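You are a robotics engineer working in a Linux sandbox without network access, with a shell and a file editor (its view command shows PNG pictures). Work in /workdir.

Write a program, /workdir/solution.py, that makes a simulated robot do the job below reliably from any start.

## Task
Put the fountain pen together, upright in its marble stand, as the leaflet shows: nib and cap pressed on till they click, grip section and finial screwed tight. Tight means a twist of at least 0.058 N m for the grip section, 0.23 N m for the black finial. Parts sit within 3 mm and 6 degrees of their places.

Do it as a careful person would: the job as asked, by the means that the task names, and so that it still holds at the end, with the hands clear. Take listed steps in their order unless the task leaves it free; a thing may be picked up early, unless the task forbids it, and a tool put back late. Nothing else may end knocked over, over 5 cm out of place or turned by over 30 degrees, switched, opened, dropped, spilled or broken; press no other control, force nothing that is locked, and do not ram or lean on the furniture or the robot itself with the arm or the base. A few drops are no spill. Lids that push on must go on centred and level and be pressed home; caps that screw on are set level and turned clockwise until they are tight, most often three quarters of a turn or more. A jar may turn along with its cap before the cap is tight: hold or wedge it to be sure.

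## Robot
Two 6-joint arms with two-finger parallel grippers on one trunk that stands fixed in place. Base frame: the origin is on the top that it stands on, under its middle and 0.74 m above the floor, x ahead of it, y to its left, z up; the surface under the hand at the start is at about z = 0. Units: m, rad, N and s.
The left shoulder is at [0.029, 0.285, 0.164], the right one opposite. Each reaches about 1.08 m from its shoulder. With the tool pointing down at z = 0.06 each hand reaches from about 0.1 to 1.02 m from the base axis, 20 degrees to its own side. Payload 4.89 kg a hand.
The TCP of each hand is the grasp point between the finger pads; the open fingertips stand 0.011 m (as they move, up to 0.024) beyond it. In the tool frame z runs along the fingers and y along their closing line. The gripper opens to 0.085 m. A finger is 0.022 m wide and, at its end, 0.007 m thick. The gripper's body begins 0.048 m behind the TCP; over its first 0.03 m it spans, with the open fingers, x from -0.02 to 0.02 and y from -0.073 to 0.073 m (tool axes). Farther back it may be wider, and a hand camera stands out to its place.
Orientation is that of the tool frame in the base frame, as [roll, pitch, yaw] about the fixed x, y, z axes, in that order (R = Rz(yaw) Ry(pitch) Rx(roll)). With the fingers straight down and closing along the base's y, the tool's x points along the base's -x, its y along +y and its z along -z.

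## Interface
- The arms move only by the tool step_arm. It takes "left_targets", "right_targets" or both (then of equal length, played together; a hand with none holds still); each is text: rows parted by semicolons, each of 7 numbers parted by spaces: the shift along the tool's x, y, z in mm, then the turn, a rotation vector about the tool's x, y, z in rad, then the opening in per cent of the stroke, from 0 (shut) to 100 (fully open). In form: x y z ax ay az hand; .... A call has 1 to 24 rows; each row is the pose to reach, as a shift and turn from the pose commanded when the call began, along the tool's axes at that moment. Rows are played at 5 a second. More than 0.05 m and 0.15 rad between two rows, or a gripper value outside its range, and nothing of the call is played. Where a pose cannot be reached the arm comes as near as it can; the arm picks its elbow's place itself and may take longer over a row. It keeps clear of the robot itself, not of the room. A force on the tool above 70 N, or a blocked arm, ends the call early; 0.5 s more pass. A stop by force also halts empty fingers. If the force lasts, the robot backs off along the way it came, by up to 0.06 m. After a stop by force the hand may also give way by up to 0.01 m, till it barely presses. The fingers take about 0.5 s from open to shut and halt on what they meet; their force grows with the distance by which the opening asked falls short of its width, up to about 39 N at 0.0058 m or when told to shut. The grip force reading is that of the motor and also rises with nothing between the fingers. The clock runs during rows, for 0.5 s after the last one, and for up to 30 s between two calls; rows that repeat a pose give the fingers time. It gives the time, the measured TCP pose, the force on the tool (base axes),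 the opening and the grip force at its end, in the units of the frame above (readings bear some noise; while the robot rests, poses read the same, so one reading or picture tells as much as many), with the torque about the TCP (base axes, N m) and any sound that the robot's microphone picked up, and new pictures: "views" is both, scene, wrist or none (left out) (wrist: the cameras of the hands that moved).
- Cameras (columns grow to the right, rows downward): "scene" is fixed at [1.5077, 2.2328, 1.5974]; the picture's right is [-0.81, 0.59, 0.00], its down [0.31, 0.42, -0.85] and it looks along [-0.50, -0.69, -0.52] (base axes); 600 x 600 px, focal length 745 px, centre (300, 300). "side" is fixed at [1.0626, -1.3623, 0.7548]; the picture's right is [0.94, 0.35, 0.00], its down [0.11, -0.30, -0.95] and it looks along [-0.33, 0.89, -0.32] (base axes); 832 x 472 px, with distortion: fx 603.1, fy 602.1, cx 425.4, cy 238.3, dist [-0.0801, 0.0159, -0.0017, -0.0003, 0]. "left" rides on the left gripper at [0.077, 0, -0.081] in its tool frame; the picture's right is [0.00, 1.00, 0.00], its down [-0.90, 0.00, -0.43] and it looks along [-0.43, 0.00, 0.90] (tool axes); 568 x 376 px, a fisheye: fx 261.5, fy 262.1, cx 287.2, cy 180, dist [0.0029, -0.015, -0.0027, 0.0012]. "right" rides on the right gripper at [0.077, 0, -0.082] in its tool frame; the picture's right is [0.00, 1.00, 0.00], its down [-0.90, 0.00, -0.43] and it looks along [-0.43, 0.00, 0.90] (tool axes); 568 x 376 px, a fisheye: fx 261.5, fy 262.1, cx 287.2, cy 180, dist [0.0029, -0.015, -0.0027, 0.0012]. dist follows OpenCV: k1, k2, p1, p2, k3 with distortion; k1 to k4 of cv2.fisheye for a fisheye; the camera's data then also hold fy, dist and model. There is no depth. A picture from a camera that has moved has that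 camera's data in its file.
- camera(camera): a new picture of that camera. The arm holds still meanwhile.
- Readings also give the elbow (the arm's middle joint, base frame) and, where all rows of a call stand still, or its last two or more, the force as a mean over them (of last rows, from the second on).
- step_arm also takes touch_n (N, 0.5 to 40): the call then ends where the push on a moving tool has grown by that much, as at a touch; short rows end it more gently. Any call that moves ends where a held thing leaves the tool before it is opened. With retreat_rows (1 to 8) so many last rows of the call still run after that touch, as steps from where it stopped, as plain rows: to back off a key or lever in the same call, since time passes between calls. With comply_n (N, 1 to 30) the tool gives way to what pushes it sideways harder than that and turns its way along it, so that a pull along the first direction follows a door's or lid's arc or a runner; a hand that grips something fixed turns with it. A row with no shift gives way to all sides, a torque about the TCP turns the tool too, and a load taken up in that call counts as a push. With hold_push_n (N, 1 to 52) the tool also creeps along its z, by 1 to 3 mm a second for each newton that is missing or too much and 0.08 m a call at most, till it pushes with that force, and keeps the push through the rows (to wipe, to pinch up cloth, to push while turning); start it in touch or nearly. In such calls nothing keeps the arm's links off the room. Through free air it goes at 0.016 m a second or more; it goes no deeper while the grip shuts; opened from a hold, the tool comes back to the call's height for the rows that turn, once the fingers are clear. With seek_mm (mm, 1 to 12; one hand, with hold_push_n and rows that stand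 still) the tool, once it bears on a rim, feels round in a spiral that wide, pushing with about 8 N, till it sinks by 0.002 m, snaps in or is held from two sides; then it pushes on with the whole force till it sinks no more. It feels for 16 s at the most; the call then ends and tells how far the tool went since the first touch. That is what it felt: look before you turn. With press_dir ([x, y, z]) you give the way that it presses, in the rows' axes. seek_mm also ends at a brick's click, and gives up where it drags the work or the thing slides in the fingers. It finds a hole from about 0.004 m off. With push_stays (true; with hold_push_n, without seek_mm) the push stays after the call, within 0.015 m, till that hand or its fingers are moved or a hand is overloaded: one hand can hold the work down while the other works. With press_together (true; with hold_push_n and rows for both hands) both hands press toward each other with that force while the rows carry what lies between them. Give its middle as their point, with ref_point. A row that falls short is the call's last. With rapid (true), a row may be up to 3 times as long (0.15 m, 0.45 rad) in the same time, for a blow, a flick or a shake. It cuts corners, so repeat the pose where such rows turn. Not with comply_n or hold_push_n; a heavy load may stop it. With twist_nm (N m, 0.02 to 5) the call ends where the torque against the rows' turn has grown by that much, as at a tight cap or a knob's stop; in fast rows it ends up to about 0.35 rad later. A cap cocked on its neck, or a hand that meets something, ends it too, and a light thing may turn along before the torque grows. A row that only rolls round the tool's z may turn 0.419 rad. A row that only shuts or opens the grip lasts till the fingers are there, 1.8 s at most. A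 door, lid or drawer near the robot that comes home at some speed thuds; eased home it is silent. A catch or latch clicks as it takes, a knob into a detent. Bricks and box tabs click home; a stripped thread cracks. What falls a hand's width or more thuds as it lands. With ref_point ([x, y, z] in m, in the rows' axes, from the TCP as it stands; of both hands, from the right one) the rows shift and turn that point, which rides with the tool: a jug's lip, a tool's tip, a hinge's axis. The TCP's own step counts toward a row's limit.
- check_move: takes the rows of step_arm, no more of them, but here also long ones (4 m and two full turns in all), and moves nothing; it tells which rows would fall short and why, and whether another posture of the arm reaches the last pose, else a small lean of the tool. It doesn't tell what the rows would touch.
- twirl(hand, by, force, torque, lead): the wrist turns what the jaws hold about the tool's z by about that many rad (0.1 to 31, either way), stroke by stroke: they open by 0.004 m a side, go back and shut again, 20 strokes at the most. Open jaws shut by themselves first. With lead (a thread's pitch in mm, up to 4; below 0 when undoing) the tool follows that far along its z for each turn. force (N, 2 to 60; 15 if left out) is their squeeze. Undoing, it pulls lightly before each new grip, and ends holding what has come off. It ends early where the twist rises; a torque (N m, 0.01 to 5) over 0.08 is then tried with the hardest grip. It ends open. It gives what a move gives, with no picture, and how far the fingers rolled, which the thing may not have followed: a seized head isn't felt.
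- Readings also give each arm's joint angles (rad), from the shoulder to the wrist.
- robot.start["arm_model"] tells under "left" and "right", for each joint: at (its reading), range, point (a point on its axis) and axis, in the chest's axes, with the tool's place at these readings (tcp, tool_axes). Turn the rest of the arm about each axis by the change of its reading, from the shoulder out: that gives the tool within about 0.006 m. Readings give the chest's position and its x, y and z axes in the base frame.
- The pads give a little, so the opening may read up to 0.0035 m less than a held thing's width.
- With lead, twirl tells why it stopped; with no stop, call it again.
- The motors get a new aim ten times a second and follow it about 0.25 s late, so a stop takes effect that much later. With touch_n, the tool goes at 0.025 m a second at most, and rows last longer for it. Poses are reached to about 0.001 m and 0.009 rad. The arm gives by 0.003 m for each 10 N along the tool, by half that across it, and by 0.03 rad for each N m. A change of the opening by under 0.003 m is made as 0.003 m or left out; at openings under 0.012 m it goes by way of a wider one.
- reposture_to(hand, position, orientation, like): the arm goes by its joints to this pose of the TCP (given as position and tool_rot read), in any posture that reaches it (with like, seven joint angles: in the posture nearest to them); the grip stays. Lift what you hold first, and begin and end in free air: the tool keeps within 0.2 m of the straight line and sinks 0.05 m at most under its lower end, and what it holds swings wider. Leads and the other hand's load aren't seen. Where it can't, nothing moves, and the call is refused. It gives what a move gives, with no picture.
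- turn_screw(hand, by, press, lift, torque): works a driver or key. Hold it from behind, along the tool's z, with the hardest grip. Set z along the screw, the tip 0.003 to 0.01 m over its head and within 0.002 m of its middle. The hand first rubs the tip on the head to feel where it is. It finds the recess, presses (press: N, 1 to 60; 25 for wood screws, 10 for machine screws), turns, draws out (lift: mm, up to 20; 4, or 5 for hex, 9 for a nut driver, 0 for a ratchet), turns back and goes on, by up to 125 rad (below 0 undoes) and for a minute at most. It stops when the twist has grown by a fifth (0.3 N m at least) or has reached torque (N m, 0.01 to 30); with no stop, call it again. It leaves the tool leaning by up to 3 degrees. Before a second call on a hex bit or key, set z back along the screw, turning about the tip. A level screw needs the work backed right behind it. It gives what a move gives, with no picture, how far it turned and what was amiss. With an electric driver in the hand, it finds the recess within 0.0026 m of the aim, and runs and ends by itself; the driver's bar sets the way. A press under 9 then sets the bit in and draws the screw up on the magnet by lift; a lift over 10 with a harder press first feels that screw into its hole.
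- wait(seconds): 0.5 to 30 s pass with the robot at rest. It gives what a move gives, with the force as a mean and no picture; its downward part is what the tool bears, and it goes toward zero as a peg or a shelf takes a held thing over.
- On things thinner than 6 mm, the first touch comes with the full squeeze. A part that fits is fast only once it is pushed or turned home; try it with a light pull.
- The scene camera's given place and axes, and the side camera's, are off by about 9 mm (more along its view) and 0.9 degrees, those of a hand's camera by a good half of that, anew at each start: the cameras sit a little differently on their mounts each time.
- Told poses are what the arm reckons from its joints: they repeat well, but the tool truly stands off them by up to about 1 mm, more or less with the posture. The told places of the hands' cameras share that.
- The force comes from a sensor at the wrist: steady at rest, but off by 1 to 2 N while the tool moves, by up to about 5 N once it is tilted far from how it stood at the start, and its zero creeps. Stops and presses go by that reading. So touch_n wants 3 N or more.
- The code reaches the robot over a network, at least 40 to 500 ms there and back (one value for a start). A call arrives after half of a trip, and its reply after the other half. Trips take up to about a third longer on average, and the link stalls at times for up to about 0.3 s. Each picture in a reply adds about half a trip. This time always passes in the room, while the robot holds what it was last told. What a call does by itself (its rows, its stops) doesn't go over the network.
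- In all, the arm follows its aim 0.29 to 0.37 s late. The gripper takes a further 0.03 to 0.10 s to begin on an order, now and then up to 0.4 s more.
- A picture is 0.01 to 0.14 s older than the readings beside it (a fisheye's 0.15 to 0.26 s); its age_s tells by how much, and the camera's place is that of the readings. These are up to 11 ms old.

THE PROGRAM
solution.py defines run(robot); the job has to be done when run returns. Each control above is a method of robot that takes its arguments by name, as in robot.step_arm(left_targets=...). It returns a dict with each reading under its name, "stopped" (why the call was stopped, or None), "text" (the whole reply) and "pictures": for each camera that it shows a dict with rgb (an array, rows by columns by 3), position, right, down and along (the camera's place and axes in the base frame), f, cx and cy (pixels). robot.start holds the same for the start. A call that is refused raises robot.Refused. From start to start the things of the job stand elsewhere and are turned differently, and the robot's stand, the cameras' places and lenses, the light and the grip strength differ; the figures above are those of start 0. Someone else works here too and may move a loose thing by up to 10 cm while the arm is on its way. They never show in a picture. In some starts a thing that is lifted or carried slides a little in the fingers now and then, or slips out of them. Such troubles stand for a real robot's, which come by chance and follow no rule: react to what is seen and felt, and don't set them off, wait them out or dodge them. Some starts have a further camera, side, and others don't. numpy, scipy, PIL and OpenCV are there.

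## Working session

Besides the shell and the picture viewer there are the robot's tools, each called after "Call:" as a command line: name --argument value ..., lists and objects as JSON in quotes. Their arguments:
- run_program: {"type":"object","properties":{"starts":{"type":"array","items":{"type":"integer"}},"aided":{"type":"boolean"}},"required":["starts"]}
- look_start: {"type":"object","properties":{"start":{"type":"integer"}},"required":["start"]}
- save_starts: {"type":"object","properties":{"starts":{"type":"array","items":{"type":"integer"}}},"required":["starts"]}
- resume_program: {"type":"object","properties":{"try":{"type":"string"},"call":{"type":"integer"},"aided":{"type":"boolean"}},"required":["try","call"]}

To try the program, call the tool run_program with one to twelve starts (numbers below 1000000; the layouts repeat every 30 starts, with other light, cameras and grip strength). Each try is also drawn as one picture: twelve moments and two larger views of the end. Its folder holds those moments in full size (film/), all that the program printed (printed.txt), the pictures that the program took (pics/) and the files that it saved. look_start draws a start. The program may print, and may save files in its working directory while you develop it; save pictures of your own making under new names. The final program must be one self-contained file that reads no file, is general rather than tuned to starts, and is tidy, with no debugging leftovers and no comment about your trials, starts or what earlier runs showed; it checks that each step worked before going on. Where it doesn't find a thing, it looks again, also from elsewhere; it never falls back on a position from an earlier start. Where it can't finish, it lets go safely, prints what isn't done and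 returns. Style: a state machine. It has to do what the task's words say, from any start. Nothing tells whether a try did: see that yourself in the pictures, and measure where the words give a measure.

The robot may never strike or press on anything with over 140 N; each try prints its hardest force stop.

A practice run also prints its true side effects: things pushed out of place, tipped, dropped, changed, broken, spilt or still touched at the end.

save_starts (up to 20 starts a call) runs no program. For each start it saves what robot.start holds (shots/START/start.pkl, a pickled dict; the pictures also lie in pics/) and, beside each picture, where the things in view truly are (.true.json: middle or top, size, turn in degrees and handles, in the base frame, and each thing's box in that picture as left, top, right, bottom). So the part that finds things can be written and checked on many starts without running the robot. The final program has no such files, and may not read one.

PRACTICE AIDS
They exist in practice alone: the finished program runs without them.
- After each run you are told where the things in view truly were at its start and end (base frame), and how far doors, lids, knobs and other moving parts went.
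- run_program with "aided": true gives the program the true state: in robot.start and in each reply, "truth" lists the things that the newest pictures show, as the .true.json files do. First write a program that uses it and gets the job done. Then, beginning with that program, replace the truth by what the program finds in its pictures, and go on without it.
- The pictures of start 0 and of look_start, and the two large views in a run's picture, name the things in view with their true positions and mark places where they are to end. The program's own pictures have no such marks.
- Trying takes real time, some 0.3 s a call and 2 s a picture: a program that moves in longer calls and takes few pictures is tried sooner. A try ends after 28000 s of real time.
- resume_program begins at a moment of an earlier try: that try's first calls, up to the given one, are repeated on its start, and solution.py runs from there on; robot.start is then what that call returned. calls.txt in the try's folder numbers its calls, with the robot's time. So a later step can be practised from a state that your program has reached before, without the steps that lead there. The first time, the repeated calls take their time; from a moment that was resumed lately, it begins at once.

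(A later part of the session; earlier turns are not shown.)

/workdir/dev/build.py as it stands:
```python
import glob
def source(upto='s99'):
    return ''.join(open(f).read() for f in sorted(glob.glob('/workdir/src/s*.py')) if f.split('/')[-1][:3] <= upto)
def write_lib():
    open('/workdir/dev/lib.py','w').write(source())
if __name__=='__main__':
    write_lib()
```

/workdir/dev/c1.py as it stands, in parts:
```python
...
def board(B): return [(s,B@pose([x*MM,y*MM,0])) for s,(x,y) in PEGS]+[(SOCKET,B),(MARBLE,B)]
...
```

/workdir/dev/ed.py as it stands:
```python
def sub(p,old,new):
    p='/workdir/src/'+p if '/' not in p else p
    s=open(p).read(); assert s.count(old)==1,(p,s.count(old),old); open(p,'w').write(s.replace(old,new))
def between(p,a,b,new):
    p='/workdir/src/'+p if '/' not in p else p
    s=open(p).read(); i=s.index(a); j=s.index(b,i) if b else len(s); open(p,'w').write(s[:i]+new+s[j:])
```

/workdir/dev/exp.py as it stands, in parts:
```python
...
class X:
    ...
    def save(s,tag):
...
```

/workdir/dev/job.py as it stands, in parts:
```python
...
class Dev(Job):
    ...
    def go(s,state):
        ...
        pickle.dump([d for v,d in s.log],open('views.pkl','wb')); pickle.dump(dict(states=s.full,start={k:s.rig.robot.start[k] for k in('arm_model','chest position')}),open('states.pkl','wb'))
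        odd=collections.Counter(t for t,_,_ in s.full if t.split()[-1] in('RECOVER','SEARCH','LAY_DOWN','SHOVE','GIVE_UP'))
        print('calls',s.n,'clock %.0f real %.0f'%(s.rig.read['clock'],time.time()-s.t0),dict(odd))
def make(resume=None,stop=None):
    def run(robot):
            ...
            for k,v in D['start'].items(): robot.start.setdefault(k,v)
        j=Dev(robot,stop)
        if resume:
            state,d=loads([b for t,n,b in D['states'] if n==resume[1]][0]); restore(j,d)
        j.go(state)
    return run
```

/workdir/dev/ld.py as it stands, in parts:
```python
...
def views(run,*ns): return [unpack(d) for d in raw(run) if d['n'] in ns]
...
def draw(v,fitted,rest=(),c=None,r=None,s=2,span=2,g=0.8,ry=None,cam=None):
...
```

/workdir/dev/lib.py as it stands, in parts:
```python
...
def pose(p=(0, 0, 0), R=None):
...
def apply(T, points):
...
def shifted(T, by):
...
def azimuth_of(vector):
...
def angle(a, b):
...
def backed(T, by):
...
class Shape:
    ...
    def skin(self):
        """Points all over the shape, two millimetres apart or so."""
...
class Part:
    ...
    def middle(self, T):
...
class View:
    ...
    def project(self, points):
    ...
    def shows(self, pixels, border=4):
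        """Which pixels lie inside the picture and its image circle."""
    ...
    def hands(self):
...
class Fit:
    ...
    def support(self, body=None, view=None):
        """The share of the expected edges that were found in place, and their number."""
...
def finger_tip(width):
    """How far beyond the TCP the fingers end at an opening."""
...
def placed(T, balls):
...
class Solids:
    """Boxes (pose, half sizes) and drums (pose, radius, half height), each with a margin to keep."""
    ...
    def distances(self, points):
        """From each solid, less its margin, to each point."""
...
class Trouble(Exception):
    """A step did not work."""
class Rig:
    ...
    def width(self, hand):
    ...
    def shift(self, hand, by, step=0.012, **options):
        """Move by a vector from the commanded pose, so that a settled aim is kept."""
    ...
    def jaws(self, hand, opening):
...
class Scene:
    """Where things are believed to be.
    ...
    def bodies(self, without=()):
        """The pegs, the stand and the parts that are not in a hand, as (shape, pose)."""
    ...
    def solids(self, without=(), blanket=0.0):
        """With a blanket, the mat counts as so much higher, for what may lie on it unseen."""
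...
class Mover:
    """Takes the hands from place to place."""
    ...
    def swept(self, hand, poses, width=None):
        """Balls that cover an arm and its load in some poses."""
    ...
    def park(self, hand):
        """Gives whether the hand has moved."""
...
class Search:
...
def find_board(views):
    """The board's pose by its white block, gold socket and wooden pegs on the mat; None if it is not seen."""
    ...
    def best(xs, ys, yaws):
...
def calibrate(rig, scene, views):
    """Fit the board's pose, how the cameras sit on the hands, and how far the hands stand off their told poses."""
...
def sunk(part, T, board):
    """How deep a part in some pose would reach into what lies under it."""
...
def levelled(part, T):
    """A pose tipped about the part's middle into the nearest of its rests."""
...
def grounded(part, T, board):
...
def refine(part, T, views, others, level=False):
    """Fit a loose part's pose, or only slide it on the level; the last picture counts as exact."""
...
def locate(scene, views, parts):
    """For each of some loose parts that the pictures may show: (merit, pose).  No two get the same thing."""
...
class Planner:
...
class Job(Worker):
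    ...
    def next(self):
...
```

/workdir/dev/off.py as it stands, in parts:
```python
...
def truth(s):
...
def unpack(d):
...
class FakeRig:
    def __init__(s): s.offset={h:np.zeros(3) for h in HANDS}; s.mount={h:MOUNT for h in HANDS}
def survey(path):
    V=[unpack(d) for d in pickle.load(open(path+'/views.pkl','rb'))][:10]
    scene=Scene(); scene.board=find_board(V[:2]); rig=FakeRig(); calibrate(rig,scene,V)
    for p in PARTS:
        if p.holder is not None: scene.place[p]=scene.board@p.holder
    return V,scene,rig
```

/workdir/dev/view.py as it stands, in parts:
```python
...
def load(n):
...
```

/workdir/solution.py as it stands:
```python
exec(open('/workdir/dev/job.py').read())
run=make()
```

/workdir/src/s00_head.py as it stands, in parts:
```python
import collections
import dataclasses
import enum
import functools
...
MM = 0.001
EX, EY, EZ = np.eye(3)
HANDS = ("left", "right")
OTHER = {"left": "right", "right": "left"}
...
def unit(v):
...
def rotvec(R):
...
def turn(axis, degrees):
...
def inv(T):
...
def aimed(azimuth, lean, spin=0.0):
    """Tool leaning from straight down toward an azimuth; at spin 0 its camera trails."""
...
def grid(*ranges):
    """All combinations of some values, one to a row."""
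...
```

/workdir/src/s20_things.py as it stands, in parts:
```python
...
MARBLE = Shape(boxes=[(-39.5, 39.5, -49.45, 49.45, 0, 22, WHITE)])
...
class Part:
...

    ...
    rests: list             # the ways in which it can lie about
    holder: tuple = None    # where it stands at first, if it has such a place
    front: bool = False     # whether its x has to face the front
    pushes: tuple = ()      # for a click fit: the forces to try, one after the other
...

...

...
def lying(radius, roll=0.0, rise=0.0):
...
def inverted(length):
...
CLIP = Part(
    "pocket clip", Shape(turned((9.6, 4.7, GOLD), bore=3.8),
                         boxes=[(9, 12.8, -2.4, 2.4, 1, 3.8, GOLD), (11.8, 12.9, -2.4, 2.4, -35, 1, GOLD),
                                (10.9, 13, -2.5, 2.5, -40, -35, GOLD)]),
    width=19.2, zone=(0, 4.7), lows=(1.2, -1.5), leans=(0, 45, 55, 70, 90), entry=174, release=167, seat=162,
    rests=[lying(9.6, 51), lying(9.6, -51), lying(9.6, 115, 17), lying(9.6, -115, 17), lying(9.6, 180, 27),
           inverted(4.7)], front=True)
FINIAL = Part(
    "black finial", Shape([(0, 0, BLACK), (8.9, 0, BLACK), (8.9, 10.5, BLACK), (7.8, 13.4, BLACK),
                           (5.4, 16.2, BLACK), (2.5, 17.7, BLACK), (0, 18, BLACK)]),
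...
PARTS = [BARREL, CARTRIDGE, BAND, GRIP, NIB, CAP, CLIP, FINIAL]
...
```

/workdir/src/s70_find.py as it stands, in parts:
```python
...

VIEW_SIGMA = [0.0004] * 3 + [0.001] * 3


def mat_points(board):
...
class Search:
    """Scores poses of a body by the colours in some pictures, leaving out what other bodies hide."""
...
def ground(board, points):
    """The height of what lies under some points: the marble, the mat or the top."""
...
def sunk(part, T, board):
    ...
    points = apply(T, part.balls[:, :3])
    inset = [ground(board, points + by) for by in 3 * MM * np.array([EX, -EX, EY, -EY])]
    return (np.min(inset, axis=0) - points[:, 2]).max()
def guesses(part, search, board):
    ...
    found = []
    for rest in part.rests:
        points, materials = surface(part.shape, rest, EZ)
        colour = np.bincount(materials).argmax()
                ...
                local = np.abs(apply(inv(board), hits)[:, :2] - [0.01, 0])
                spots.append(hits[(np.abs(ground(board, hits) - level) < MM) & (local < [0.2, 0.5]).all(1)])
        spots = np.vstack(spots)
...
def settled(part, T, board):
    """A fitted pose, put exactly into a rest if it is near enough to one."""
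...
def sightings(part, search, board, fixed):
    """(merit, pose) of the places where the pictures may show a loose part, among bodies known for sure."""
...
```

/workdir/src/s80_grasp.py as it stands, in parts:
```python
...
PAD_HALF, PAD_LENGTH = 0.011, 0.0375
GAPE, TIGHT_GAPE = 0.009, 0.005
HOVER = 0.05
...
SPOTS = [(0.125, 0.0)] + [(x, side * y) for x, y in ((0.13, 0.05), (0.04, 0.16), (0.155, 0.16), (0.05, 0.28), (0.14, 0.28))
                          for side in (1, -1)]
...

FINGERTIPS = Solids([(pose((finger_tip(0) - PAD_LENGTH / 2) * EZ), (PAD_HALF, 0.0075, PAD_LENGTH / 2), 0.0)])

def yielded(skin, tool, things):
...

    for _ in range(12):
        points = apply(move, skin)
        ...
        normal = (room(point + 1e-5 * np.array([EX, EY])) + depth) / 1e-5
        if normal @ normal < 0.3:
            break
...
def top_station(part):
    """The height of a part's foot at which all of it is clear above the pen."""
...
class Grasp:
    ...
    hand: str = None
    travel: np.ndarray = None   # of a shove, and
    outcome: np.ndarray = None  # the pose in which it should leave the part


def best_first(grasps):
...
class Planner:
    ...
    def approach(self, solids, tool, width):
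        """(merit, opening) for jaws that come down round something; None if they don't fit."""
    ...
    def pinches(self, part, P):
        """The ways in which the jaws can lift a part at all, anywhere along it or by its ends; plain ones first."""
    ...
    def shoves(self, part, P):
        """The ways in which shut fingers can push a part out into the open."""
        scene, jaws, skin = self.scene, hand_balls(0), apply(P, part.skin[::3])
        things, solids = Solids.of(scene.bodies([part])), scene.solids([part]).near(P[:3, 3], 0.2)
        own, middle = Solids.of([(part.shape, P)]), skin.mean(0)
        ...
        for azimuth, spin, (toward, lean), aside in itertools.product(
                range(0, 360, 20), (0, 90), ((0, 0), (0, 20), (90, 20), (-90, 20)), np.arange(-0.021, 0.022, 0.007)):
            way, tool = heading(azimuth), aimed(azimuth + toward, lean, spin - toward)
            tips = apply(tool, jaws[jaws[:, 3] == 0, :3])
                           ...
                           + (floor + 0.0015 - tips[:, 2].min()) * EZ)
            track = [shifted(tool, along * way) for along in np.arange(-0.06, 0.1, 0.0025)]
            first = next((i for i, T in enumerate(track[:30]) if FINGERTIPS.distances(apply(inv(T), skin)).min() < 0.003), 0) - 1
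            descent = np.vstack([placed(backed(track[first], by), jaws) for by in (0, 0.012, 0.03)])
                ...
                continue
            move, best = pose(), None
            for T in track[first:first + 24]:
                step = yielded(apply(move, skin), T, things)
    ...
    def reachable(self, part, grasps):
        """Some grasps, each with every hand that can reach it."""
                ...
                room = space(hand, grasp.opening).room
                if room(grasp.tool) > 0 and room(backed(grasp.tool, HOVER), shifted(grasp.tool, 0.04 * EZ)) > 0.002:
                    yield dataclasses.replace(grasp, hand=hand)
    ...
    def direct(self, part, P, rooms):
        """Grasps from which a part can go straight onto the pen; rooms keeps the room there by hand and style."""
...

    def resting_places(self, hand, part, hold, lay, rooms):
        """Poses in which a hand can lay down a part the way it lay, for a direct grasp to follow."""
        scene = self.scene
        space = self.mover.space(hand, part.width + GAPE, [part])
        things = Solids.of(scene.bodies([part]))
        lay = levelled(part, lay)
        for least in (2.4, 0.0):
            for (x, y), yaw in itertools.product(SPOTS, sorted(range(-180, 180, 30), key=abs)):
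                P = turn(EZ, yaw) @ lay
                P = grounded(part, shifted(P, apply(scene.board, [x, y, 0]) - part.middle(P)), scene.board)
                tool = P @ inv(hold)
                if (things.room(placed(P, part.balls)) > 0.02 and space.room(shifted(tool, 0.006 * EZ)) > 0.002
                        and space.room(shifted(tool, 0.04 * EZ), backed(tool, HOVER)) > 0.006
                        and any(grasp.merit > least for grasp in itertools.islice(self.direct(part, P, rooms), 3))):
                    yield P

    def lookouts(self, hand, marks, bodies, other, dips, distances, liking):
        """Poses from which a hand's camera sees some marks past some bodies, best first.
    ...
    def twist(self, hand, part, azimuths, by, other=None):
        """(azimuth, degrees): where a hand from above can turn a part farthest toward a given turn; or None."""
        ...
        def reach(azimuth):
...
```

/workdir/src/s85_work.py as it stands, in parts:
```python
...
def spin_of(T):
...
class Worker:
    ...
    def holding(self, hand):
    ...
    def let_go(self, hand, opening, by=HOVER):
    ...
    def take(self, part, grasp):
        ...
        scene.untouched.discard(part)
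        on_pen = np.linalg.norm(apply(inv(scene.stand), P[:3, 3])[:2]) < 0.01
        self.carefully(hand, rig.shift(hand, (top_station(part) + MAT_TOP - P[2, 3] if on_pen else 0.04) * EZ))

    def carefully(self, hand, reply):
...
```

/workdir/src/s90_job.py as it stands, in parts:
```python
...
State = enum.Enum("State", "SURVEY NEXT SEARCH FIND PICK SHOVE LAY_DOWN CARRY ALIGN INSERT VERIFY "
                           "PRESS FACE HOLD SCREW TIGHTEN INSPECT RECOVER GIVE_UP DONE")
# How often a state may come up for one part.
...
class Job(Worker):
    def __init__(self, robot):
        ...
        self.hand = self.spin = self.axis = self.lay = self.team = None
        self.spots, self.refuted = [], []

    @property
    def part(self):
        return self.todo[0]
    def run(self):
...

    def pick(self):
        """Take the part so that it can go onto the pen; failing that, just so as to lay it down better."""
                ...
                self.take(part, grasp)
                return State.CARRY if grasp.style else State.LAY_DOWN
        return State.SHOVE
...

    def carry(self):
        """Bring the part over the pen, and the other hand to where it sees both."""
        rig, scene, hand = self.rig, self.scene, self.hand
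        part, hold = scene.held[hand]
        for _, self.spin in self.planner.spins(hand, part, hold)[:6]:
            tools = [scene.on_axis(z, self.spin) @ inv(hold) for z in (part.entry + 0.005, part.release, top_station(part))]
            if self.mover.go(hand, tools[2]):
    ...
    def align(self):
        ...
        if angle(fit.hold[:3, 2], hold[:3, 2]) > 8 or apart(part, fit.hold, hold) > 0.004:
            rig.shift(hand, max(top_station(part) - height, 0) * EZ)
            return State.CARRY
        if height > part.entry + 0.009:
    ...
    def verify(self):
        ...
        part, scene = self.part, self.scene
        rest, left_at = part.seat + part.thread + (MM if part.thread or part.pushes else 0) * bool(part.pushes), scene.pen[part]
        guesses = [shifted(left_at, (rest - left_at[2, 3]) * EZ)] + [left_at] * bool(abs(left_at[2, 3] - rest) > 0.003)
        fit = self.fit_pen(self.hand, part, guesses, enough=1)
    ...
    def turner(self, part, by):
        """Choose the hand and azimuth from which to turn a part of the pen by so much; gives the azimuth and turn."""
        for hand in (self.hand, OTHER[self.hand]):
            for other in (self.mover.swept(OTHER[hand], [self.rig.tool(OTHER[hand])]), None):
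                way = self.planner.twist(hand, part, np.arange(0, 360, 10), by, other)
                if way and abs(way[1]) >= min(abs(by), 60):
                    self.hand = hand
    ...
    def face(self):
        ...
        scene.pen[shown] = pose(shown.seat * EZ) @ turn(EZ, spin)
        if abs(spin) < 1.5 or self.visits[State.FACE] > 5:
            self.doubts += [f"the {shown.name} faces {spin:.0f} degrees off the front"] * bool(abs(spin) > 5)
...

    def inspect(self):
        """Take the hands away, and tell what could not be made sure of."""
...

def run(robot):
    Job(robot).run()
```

```bash
cd /workdir; cat > tmp/e.py <<'E'
exec(open('dev/ed.py').read())
between('s80_grasp.py','FINGERTIPS = ','    for _ in range(12):','''def beside_fingers(tool, points):
    """How far some points are to the side of shut fingers; those beyond their tips are not in their way."""
    x, y, z = np.abs(apply(inv(tool), points)).T
    return np.where(z < finger_tip(0), np.maximum(x - PAD_HALF, y - 0.0075), 1.0)


def yielded(skin, tool, things):
    """The least move on the level that frees some points from shut fingers and from fixed things; None if they jam."""
    move, radius = pose(), np.linalg.norm(skin.std(0))

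    def room(points):
        return np.minimum(beside_fingers(tool, points), things.distances(points).min(0) + MM)

''')
sub('s80_grasp.py','FINGERTIPS.distances(apply(inv(T), skin)).min() < 0.003','beside_fingers(T, skin).min() < 0.003')
sub('s80_grasp.py','        if normal @ normal < 0.3:','        if not 0.3 < normal @ normal < 3:')
sub('s80_grasp.py','''        things, solids = Solids.of(scene.bodies([part])), scene''','''        things, solids = Solids.of(scene.bodies([part]) + [(SHEET, shifted(scene.board, -MM * EZ))]), scene''') if 0 else None
E
python tmp/e.py; cd dev; python p5.py 2>&1 | tail -20
```

```text
21 60 4.8s
  1.26 left [  6. -11.   0.] lean 20 [np.float64(1.8), np.float64(1.8), np.float64(1.8)]
  0.58 right [ 17. -14.   0.] lean 20 []
  0.57 right [ 5. -9.  0.] lean 20 []
  0.52 left [ 2. 12.  0.] lean 20 []
29 46 4.1s
  0.08 left [-13.  11.   0.] lean 20 []
  -0.04 left [-6.  5.  0.] lean 20 []
  -0.05 left [-1.  2.  0.] lean 20 []
  -0.05 left [-33.  12.   0.] lean 20 [np.float64(2.9)]
29 34 4.6s
  1.02 left [58.  0.  0.] lean 20 []
  0.78 left [ 54. -20.   0.] lean 20 []
  0.53 right [55.  0.  0.] lean 20 []
  -0.13 right [ 8. 13.  0.] lean 20 []
```

View /workdir/tmp/a.png

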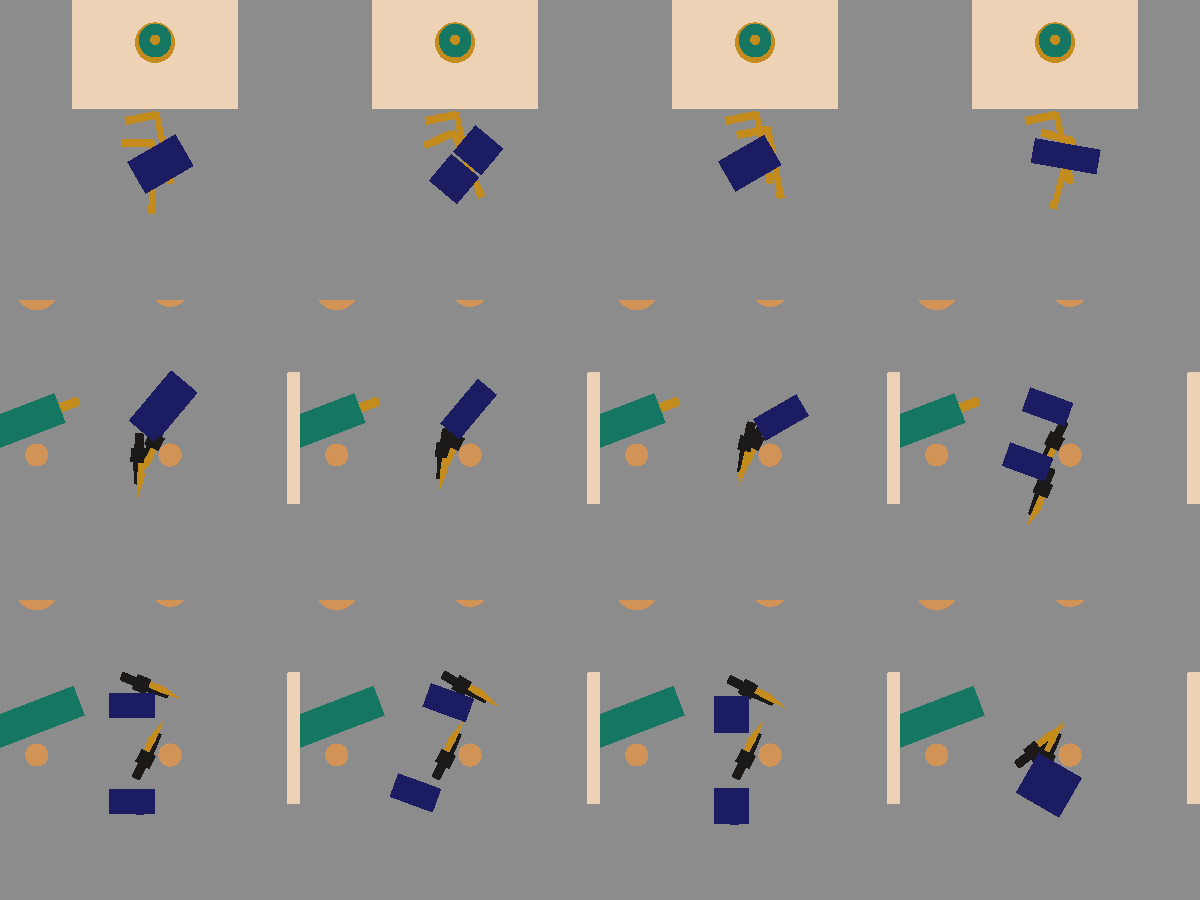

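```bash
cd /workdir; cat > tmp/e.py <<'E'
exec(open('dev/ed.py').read())
sub('s80_grasp.py','        if not 0.3 < normal @ normal < 3:','        if depth > 0.003 or not 0.3 < normal @ normal < 3:')
sub('s80_grasp.py','z < finger_tip(0), np.max','z < finger_tip(0) - MM, np.max')
sub('s80_grasp.py','range(0, 360, 20), (0, 90), ((0, 0), (0, 20), (90, 20), (-90, 20)), np.arange(-0.021, 0.022, 0.007)','range(0, 360, 15), (0, 90), ((0, 0), (0, 20), (90, 20), (-90, 20)), np.arange(-0.024, 0.025, 0.003)')
between('s80_grasp.py','            track = [shifted(tool, along','            move, best = pose()','''            if own.room(np.c_[apply(tool, [[0, 0, finger_tip(0) - 0.005]]) + np.outer(np.linspace(-0.04, 0.04, 9), way), np.zeros(9)]) > 0.012:
                continue
            track = [shifted(tool, along * way) for along in np.arange(-0.06, 0.12, 0.0025)]
            first = next((i for i, T in enumerate(track[:40]) if beside_fingers(T, skin).min() < 0.003), 0) - 1
            descent = np.vstack([placed(backed(track[first], by), jaws) for by in (0, 0.012, 0.03)])
            if first < 0 or min(solids.room(descent), own.room(descent)) < 1.4 * MM:
                continue
''') if 0 else None
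sub('s80_grasp.py','track[first:first + 24]','track[first:first + 32]')
sub('s80_grasp.py','np.arange(-0.06, 0.1, 0.0025)','np.arange(-0.06, 0.11, 0.0025)')
E
python tmp/e.py; cd dev; python p5.py 2>&1 | tail -20
```

```text
21 86 12.2s
  0.60 right [ 0. 78.  0.] lean 20 []
  0.57 right [ 0. 78.  0.] lean 20 []
  0.25 left [-3. 12.  0.] lean 20 []
  0.08 left [  6. -11.   0.] lean 0 []
29 60 9.1s
  0.90 left [-55.  55.   0.] lean 20 [np.float64(2.9)]
  0.04 left [-17.  10.   0.] lean 20 []
  -0.05 left [-9. 34.  0.] lean 20 []
  -0.14 left [-6. 11.  0.] lean 20 []
29 64 10.7s
  1.11 left [65.  0.  0.] lean 20 [np.float64(2.9)]
  0.31 left [ 63. -17.   0.] lean 20 [np.float64(2.9)]
  -0.11 left [-4. 14.  0.] lean 0 []
  -0.17 left [14. 14.  0.] lean 20 []
```

View /workdir/tmp/a.png

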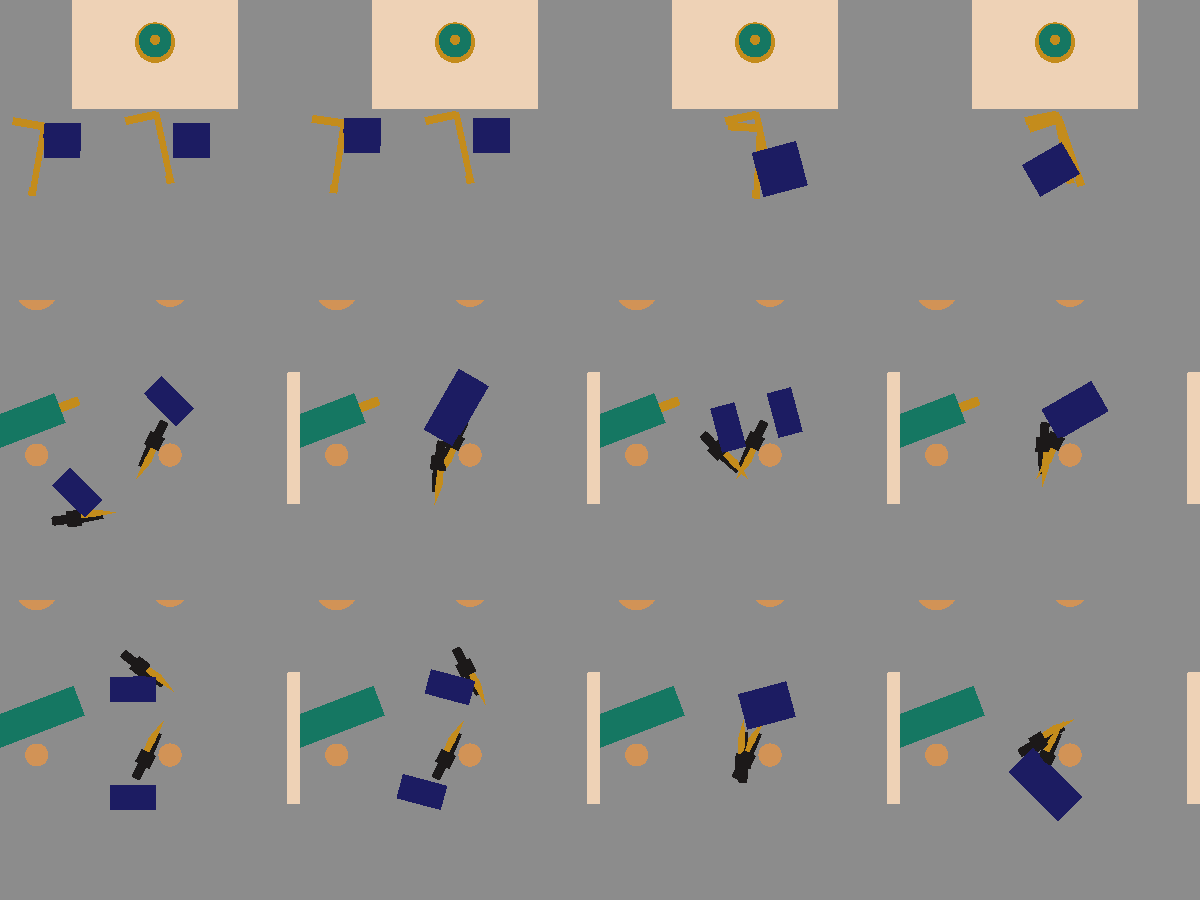

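```bash
cd /workdir; cat > tmp/e.py <<'E'
exec(open('dev/ed.py').read())
sub('s80_grasp.py','aimed(azimuth + toward, lean, spin - toward)','aimed(azimuth + toward, lean, spin)')
sub('s80_grasp.py','''    travel: np.ndarray = None   # of a shove, and
    outcome: np.ndarray = None  # the pose in which it should leave the part
''','''    travel: tuple = (0, 0, 0)       # for a shove: how the tool moves on,
    outcome: np.ndarray = None      # and the pose in which it should leave the part
''')
sub('s80_grasp.py','''                if room(grasp.tool) > 0 and room(backed(grasp.tool, HOVER), shifted(grasp.tool, 0.04 * EZ)) > 0.002:''',
'''                end = shifted(grasp.tool, grasp.travel)
                if room(grasp.tool, end) > 0 and room(backed(grasp.tool, HOVER), backed(end, HOVER), shifted(end, 0.04 * EZ)) > 0.002:''')
sub('s00_head.py','import collections\n','import collections\nimport contextlib\n')
# worker
sub('s85_work.py','''        on_pen = np.linalg.norm(apply(inv(scene.stand), P[:3, 3])[:2]) < 0.01
        self.carefully(hand, rig.shift(hand, (top_station(part) + MAT_TOP - P[2, 3] if on_pen else 0.04) * EZ))
''','''        self.carefully(hand, rig.shift(hand, 0.04 * EZ))

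    def on_pen(self, hand):
        """The pose, from the stand, of what a hand holds, if that is about in line with the pen; else None."""
        T = inv(self.scene.stand) @ self.rig.tool(hand) @ self.scene.held[hand][1]
        return T if np.hypot(*T[:2, 3]) < 0.012 else None

    def draw_up(self, hand):
        """Lift what a hand holds straight off the pen."""
        T = self.on_pen(hand)
        lacking = 0 if T is None else top_station(self.scene.held[hand][0]) - T[2, 3]
        if lacking > 0.004:
            self.carefully(hand, self.rig.shift(hand, lacking * EZ))

    def push(self, part, shove):
        """From above, put shut fingers beside a loose part and push it along."""
        rig, hand = self.rig, shove.hand
        self.reach(hand, shove.tool, np.zeros(3))
        rig.shift(hand, shove.travel, 0.004, touch_n=5)
        rig.shift(hand, -0.003 * unit(shove.travel))
        rig.shift(hand, -HOVER * shove.tool[:3, 2])
        rig.jaws(hand, GAPE)
        self.scene.loose[part] = shove.outcome
''')
# job
sub('s90_job.py','"PRESS FACE HOLD SCREW TIGHTEN INSPECT RECOVER GIVE_UP DONE")','"PRESS FACE HOLD SCREW TIGHTEN RECOVER GIVE_UP FINISH DONE")')
sub('s90_job.py','        self.spots, self.refuted = [], []\n\n    @property','        self.spots, self.refuted, self.tried = [], [], []\n\n    @property')
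sub('s90_job.py','''        self.spots, self.refuted = [], []
        self.rig.heard = ""
        return State.FIND if self.todo else State.INSPECT
''','''        self.spots, self.refuted, self.tried = [], [], []
        self.rig.heard = ""
        return State.FIND if self.todo else State.FINISH
''')
between('s90_job.py','    def pick(self','    def carry(self','''    def approach(self, grasps):
        """Take a hand to above the first of some grasps that it gets to; gives that grasp, or None."""
        for grasp in grasps:
            if self.mover.go(grasp.hand, backed(grasp.tool, HOVER), grasp.opening):
                self.hand, self.spots = grasp.hand, []
                self.tried.append(grasp.tool)
                return grasp
        return None

    def untried(self, grasps, count):
        """The first so many of some grasps that are unlike those that have failed."""
        def new(grasp):
            ways = [inv(T) @ grasp.tool for T in self.tried]
            return all(np.linalg.norm(way[:3, 3]) > 0.004 or np.linalg.norm(rotvec(way)) > 0.3 for way in ways)

        return itertools.islice(filter(new, grasps), count)

    def pick(self):
        """Take the part so that it can go onto the pen; failing that, just so as to lay it down better."""
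        part, planner = self.part, self.planner
        self.lay = self.scene.loose[part]
        grasp = (self.approach(best_first(self.untried(planner.direct(part, self.lay, {}), 12))[:4])
                 or self.approach(self.untried(planner.reachable(part, planner.pinches(part, self.lay)), 6)))
        if grasp is None:
            return State.SHOVE
        self.take(part, grasp)
        return State.CARRY if grasp.style else State.LAY_DOWN

    def shove(self):
        """Push a part that the jaws can't get round out into the open."""
        part, planner = self.part, self.planner
        shove = self.approach(self.untried(planner.reachable(part, planner.shoves(part, self.lay)), 8))
        if shove is None:
            self.tried = []
            raise Trouble(f"the jaws can't get at the {part.name}")
        self.push(part, shove)
        return State.FIND

    def lay_down(self):
        """Lay the part in an open place, turned so that it can be grasped well."""
        part, hold = self.scene.held[self.hand]
        self.draw_up(self.hand)
        for P in itertools.islice(self.planner.resting_places(self.hand, part, hold, self.lay, {}), 8):
            if self.mover.go(self.hand, shifted(P @ inv(hold), 0.03 * EZ)):
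                self.set_down(self.hand, P)
                return State.FIND
        raise Trouble(f"there is no place to lay the {part.name} down")

''')
sub('s90_job.py','''        part, hold = scene.held[hand]
        for _, self.spin in''','''        part, hold = scene.held[hand]
        self.draw_up(hand)
        for _, self.spin in''')
sub('s90_job.py','''            rig.shift(hand, max(top_station(part) - height, 0) * EZ)
            return State.CARRY''','''            return State.CARRY''')
sub('s90_job.py','''        rest, left_at = part.seat + part.thread + (MM if part.thread or part.pushes else 0) * bool(part.pushes), scene.pen[part]
''','''        rest, left_at = part.seat + (MM if part.pushes else part.thread), scene.pen[part]
''')
sub('s90_job.py','''        for hand in (self.hand, OTHER[self.hand]):
            for other in (self.mover.swept(OTHER[hand], [self.rig.tool(OTHER[hand])]), None):
                way = self.planner.twist(hand, part, np.arange(0, 360, 10), by, other)
''','''        azimuths = np.arange(0, 360, 10)
        if part is CLIP:
            azimuths = np.round(spin_of(self.scene.pen[CLIP])) + grid([0, 180], range(-30, 31, 10)).sum(1)
        for hand in (self.hand, OTHER[self.hand]):
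            for other in (self.mover.swept(OTHER[hand], [self.rig.tool(OTHER[hand])]), None):
                way = self.planner.twist(hand, part, azimuths, by, other)
''')
sub('s90_job.py','''        if abs(spin) < 1.5 or self.visits[State.FACE] > 5:''','''        if abs(spin) < (3.5 if shown is NIB else 2.5) or self.visits[State.FACE] > 5:''')
between('s90_job.py','    def inspect(self','def run(robot)','''    def free_hands(self):
        """Let go of the pen."""
        for hand in HANDS:
            if hand not in self.scene.held and self.rig.opening[hand] == 0:
                self.let_go(hand, self.rig.width(hand) + GAPE, 0.04)

    def recover(self):
        """After a step that failed: free the hands, and go on from what is known of the part."""
        rig, scene, part, hand = self.rig, self.scene, self.part, self.hand
        if part is None:
            return State.SURVEY
        self.free_hands()
        if hand not in scene.held:
            return State.VERIFY if part in scene.pen else State.FIND
        place, on_pen = part.middle(rig.tool(hand) @ scene.held[hand][1]), self.on_pen(hand)
        rig.shift(hand, 0.02 * EZ)
        if self.holding(hand):
            return State.CARRY
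        del scene.held[hand]
        rig.jaws(hand, part.width + GAPE)
        if on_pen is None:
            return self.search_near(place)
        scene.pen[part] = pose(part.entry * EZ) @ turn(EZ, spin_of(on_pen))
        return State.VERIFY

    def give_up(self):
        """Let go safely, and note what is left to do."""
        self.doubts.append(f"{self.trouble}; not put on: " + ", ".join(part.name for part in self.todo if part))
        with contextlib.suppress(Trouble):
            self.free_hands()
            if self.hand in self.scene.held:
                self.lay_down()
        return State.FINISH

    def finish(self):
        """Take the hands away, and tell what is not done or could not be made sure of."""
        for hand in (HANDS + HANDS[:1]) * (self.scene.board is not None):
            with contextlib.suppress(Trouble):
                self.mover.park(hand)
        print("Not done: " + "; ".join(self.doubts) + "." if self.doubts else "The pen is put together.")
        return State.DONE


''')
between('s80_grasp.py','    def resting_places(self','    def lookouts(self','''    def resting_places(self, hand, part, hold, lay, rooms):
        """Poses in which a hand can lay down a part: the way it lay, for a direct grasp to follow; or else anyhow."""
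        scene = self.scene
        space = self.mover.space(hand, part.width + GAPE, [part])
        things = Solids.of(scene.bodies([part]))
        tiers = [(levelled(part, lay), 2.4), (levelled(part, lay), 0.0), *[(rest, 0.0) for rest in part.rests]]
        for way, least in tiers + [(aimed(0, 0) @ hold, None)]:
            for (x, y), yaw in itertools.product(SPOTS, sorted(range(-180, 180, 30), key=abs)):
                P = turn(EZ, yaw) @ way
                P = grounded(part, shifted(P, apply(scene.board, [x, y, 0]) - part.middle(P)), scene.board)
                tool = P @ inv(hold)
                if (things.room(placed(P, part.balls)) > 0.02 and space.room(shifted(tool, 0.006 * EZ)) > 0.002
                        and space.room(shifted(tool, 0.04 * EZ), backed(tool, HOVER)) > 0.006
                        and (least is None or any(grasp.merit > least for grasp in itertools.islice(self.direct(part, P, rooms), 3)))):
                    yield P

''')
sub('dev/job.py',"in('RECOVER','SEARCH','LAY_DOWN','SHOVE','GIVE_UP'))","in('RECOVER','SEARCH','LAY_DOWN','SHOVE','GIVE_UP'))")
E
python tmp/e.py; cat solution.py; sed -n '/def align/,/def insert/p' src/s90_job.py
```

```text
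exec(open('/workdir/dev/job.py').read())
run=make()
    def align(self):
        """See how the part sits in the hand and over the pen, and bring it into line just above it."""
        rig, scene, hand = self.rig, self.scene, self.hand
        part, hold = scene.held[hand]
        middle = apply(hold, part.zone.mean() * EZ)
        slides = [np.zeros(6)] + [sign * np.r_[way] for sign in (1, -1)
                                  for way in ((0, 0, 0.006, 0, 0, 0), (0.006, 0, 0, 0, 0, 0), (0, 0, 0, 0, 0.3, 0))]
        fit = self.fit_pen(hand, part, [about(middle, six) @ hold for six in slides])
        if not self.holding(hand):
            raise Trouble(f"the {part.name} has slipped out")
        if fit.support_of(part)[0] < SEEN:
            return State.LAY_DOWN
        scene.held[hand], self.axis = (part, fit.hold), fit.axis
        height = (inv(fit.axis) @ rig.tool(hand) @ fit.hold)[2, 3]

        def tool_at(z, aside=0.0):
            return fit.axis @ turn(EZ, self.spin) @ pose([aside, 0, z]) @ inv(fit.hold)

        if angle(fit.hold[:3, 2], hold[:3, 2]) > 8 or apart(part, fit.hold, hold) > 0.004:
            return State.CARRY
        if height > part.entry + 0.009:
            aside = 0.0015 if part is CLIP else 0.0
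            rig.slide(hand, tool_at(height, aside))
            self.carefully(hand, rig.slide(hand, tool_at(part.entry + 0.005, aside), 0.004, touch_n=6))
            return State.ALIGN
        rig.settle(hand, tool_at(part.entry + 0.003), fit.hold[:3, 3])
        return State.INSERT

    def insert(self):
```

```bash
cd /workdir; sed -i 's/return T if np.hypot(\*T\[:2, 3\]) < 0.012 else None/return T if np.hypot(*T[:2, 3]) < 0.03 else None/' src/s85_work.py; cd dev; python - <<'E'
s=open('off.py').read()
s=s[:s.index('def survey')]+'''def survey(path):
    V=[unpack(d) for d in pickle.load(open(path+'/views.pkl','rb'))][:10]
    scene=Scene(); scene.board=find_board(V[:2]); rig=FakeRig(); calibrate(rig,scene,V)
    scene.loose={p:scene.board@p.holder for p in PARTS if p.holder is not None}
    return V,scene,rig
'''
open('off.py','w').write(s)
E
cat > p7.py <<'E'
from off import *
ims=[]
for s in (4,25):
    V,sc,rig=survey(f'/workdir/runs/009_start{s}'); t=truth(s)['pocket clip']; c=np.array(t['centre'])
    seen=locate(sc,V,PARTS); print(s,{p.name[-4:]:round(m,2) for p,(m,T) in seen.items()})
    if CLIP in seen: T=seen[CLIP][1]; print(' found',CLIP.middle(T),c,'up',T[2,:3])
    W=sorted([v for v in V if v.shows(v.project(c),25)],key=lambda v:np.linalg.norm(v.T[:3,3]-c))[:4]
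    others=sc.bodies()+[(SHEET,sc.board)]; best=[]
    for flip in (90,270):
      for roll in range(-180,180,30):
        T=turn(EZ,t['yaw']+flip)@turn(EY,t['tilt'])@turn(EZ,roll); T=shifted(T,c-CLIP.middle(T))
        for dz in (0,0.006):
            P,f=refine(CLIP,shifted(T,dz*EZ),W,others); best.append((np.prod(f.support()),f.support()[0],P))
    _,sh,P=max(best,key=lambda b:b[0]); P,f=refine(CLIP,P,W,others); u=P[2,:3]
    print(' fit',f.support(),CLIP.middle(P),'up',u,'rise %.0f roll %.0f'%(np.degrees(np.arcsin(u[2])),-azimuth_of(-u)),'sunk',sunk(CLIP,P,sc.board), 'ring',P[:3,3]-sc.board[:3,3])
    pickle.dump(P,open(f'../tmp/clip{s}.pkl','wb'))
    ims.append(np.hstack([draw(v,v.T,[(CLIP.shape,P)],others+v.hands(),c,40,4) for v in W]))
from PIL import Image
Image.fromarray(np.vstack(ims)).save('../tmp/a.png')
E
python p7.py
```

```text
4 {'cap': np.float64(0.89), 'nial': np.float64(0.88), 'tion': np.float64(0.76), 'rrel': np.float64(0.71), 'idge': np.float64(0.67), ' nib': np.float64(0.63), 'band': np.float64(0.47), 'clip': np.float64(0.25)}
 found [ 0.6679 -0.1064  0.0314] [ 0.681 -0.101  0.008] up [-0.  0. -1.]
 fit (np.float64(0.7591437635122034), np.float64(165.49334044566032)) [ 0.6816 -0.1025  0.006 ] up [0.7826 0.1518 0.6038] rise 37 roll 169 sunk 0.0011942889188860228 ring [ 0.1618 -0.1555  0.0063]
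25 {'idge': np.float64(0.87), 'rrel': np.float64(0.81), 'nial': np.float64(0.77), ' nib': np.float64(0.75), 'band': np.float64(0.74), 'cap': np.float64(0.73), 'tion': np.float64(0.72), 'clip': np.float64(0.57)}
 found [ 0.6272 -0.0053  0.0188] [ 0.634 -0.019  0.008] up [-0.5449 -0.8324  0.1014]
 fit (np.float64(0.8589963855531575), np.float64(201.864150604992)) [ 0.6346 -0.0196  0.0066] up [0.71   0.693  0.1254] rise 7 roll 136 sunk 0.0016043964889826132 ring [ 0.1962 -0.0638 -0.0014]
```

View /workdir/tmp/a.png

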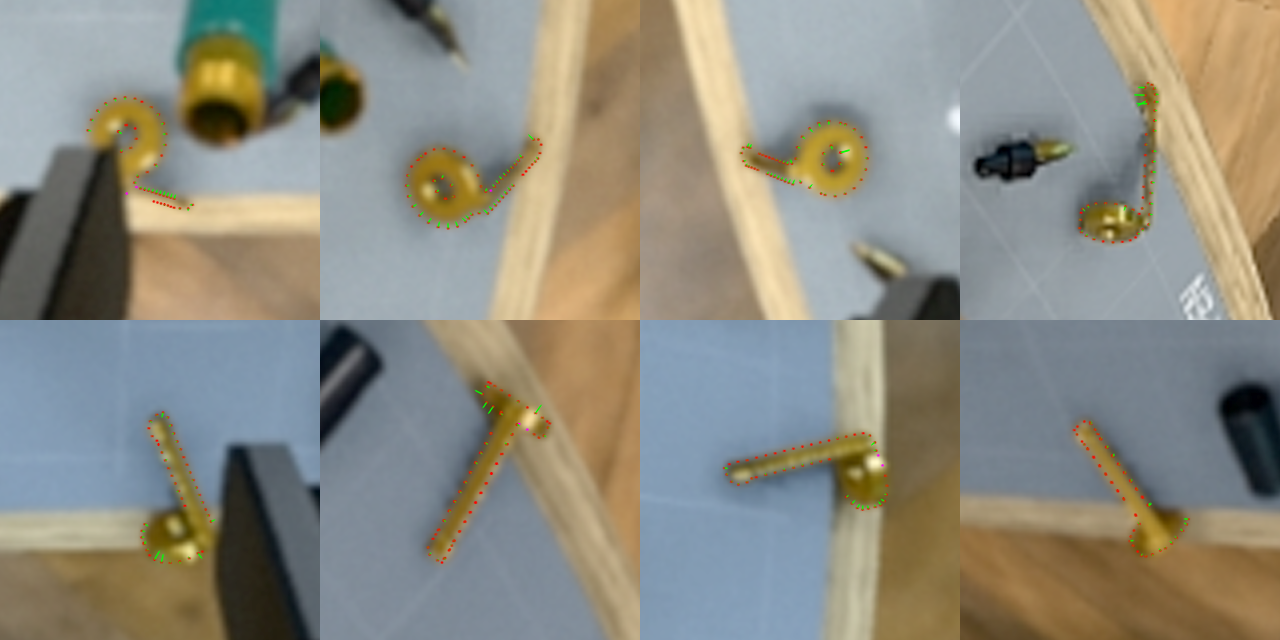

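```bash
cd /workdir; cat > tmp/e.py <<'E'
exec(open('dev/ed.py').read())
sub('s20_things.py','''    holder: tuple = None    # where it stands at first, if it has such a place
''','''    slants: tuple = ()      # further ways, across the mat's edge or against something
    holder: tuple = None    # where it stands at first, if it has such a place
''')
sub('s20_things.py','''           inverted(4.7)], front=True)''','''           inverted(4.7)],
    slants=[lying(9.6, side * roll, rise) for side in (1, -1) for roll, rise in ((55, 13), (85, -5), (110, 28), (135, 8), (165, 38))],
    front=True)''')
sub('s70_find.py','    for rest in part.rests:\n        points, materials = surface','    for rest in [*part.rests, *part.slants]:\n        points, materials = surface')
sub('s70_find.py','''                spots.append(hits[(np.abs(ground(board, hits) - level) < MM) & (local < [0.2, 0.5]).all(1)])''',
'''                borne = np.abs([ground(board, hits + by) - level for by in 0.012 * AROUND]).min(0) < MM
                spots.append(hits[borne & (local < [0.2, 0.5]).all(1)])''')
sub('s70_find.py','3 * MM * np.array([EX, -EX, EY, -EY])','3 * MM * AROUND')
sub('s70_find.py','MM * np.array([EX, -EX, EY, -EY])','MM * AROUND')
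sub('s70_find.py','''VIEW_SIGMA = [0.0004] * 3 + [0.001] * 3
''','''VIEW_SIGMA = [0.0004] * 3 + [0.001] * 3
AROUND = np.array([EX, -EX, EY, -EY])
''')
E
python tmp/e.py; cd dev; cat > p8.py <<'E'
from off import *
for s in (4,25,21,13,8,19):
    V,sc,rig=survey(f'/workdir/runs/009_start{s}'); t=truth(s)['pocket clip']; c=np.array(t['centre'])
    t0=time.time(); fixed=sc.bodies(PARTS); S=Search(V,[b for b in fixed if b[0] is not MARBLE]); F=sightings(CLIP,S,sc.board,fixed)
    print(s,'%.1fs'%(time.time()-t0),['%.2f(%.0f)'%(m,np.linalg.norm((CLIP.middle(T)-c)[:2])*1e3) for m,T in F[:6]])
    if s in (4,25):
        P=pickle.load(open(f'../tmp/clip{s}.pkl','rb')); T=F[0][1]; print('   err',np.degrees(rotvec(inv(P)@T)).round(),((T-P)[:3,3]*1e3).round(1))
        T=settled(CLIP,T,sc.board); print('   settled',np.degrees(rotvec(inv(P)@T)).round())
        st=pickle.load(open('/workdir/shots/0/start.pkl','rb'))
        class R: start=st
        sc.loose={p:T for p,(m,T) in locate(sc,V,PARTS).items()}; sc.untouched=set()
        for q in PARTS[:6]: del sc.loose[q]; sc.pen[q]=pose(q.seat*EZ)
        pl=Planner(Mover(Rig(R),sc)); rooms={}
        print('   direct',[(g.hand,round(g.merit,1),g.style) for g in best_first(itertools.islice(pl.direct(CLIP,T,rooms),12))[:3]])
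        print('   pinch',[(g.hand,round(g.merit,1),round(g.width*1e3),round(angle(g.tool[:3,2],-EZ))) for g in itertools.islice(pl.reachable(CLIP,pl.pinches(CLIP,T)),4)])
E
python p8.py
```

```text
4 6.3s ['0.25(14)', '0.23(16)', '0.23(4)', '0.22(13)', '0.17(13)', '0.16(14)']
   err [ -40. -124.   31.] [ 2.5 -1.4 -1.7]
   settled [ -40. -124.   31.]
   direct []
   pinch [('right', np.float64(1.7), 5, 0), ('left', np.float64(1.7), 5, 0), ('right', np.float64(1.7), 5, 0), ('left', np.float64(1.7), 5, 0)]
25 6.0s ['0.66(2)', '0.57(15)', '0.40(1)', '0.30(15)', '0.27(6)', '0.23(40)']
   err [-0.  1. -4.] [ 0.1 -0.7  1. ]
   settled [-0.  1. -4.]
   direct []
   pinch [('right', np.float64(0.9), 21, 10), ('right', np.float64(0.7), 21, 10), ('right', np.float64(0.5), 21, 10), ('right', np.float64(0.4), 5, 10)]
21 6.4s ['0.59(1)', '0.29(8)', '0.14(11)', '0.13(21)', '0.09(14)', '0.06(246)']
13 9.8s ['0.70(0)', '0.36(4)', '0.36(1)', '0.26(4)', '0.21(15)', '0.16(20)']
8 8.0s ['0.52(0)', '0.27(17)', '0.23(1)', '0.16(37)', '0.14(40)', '0.14(38)']
19 6.6s ['0.68(1)', '0.45(3)', '0.28(1)', '0.19(40)', '0.18(40)', '0.15(161)']
```

```bash
cd /workdir; cat > tmp/e.py <<'E'
exec(open('dev/ed.py').read())
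sub('dev/job.py','def make(resume=None,stop=None):','def make(resume=None,stop=None,only=None):')
sub('dev/job.py','''        j=Dev(robot,stop)
''','''        j=Dev(robot,stop)
        if only:
            j.todo=[None]+only[int(os.getcwd().split('start')[-1].split('_')[0])%30]; j.stop=lambda j,state: state is State.INSERT
''')
E
python tmp/e.py; cat > solution.py <<'E'
exec(open('/workdir/dev/job.py').read())
run=make(only={4:[CLIP],25:[CLIP],21:[CLIP],29:[NIB],13:[FINIAL],26:[FINIAL]})
E
cd dev; python -c "exec(open('job.py').read())"
```

```text
(no output)
```

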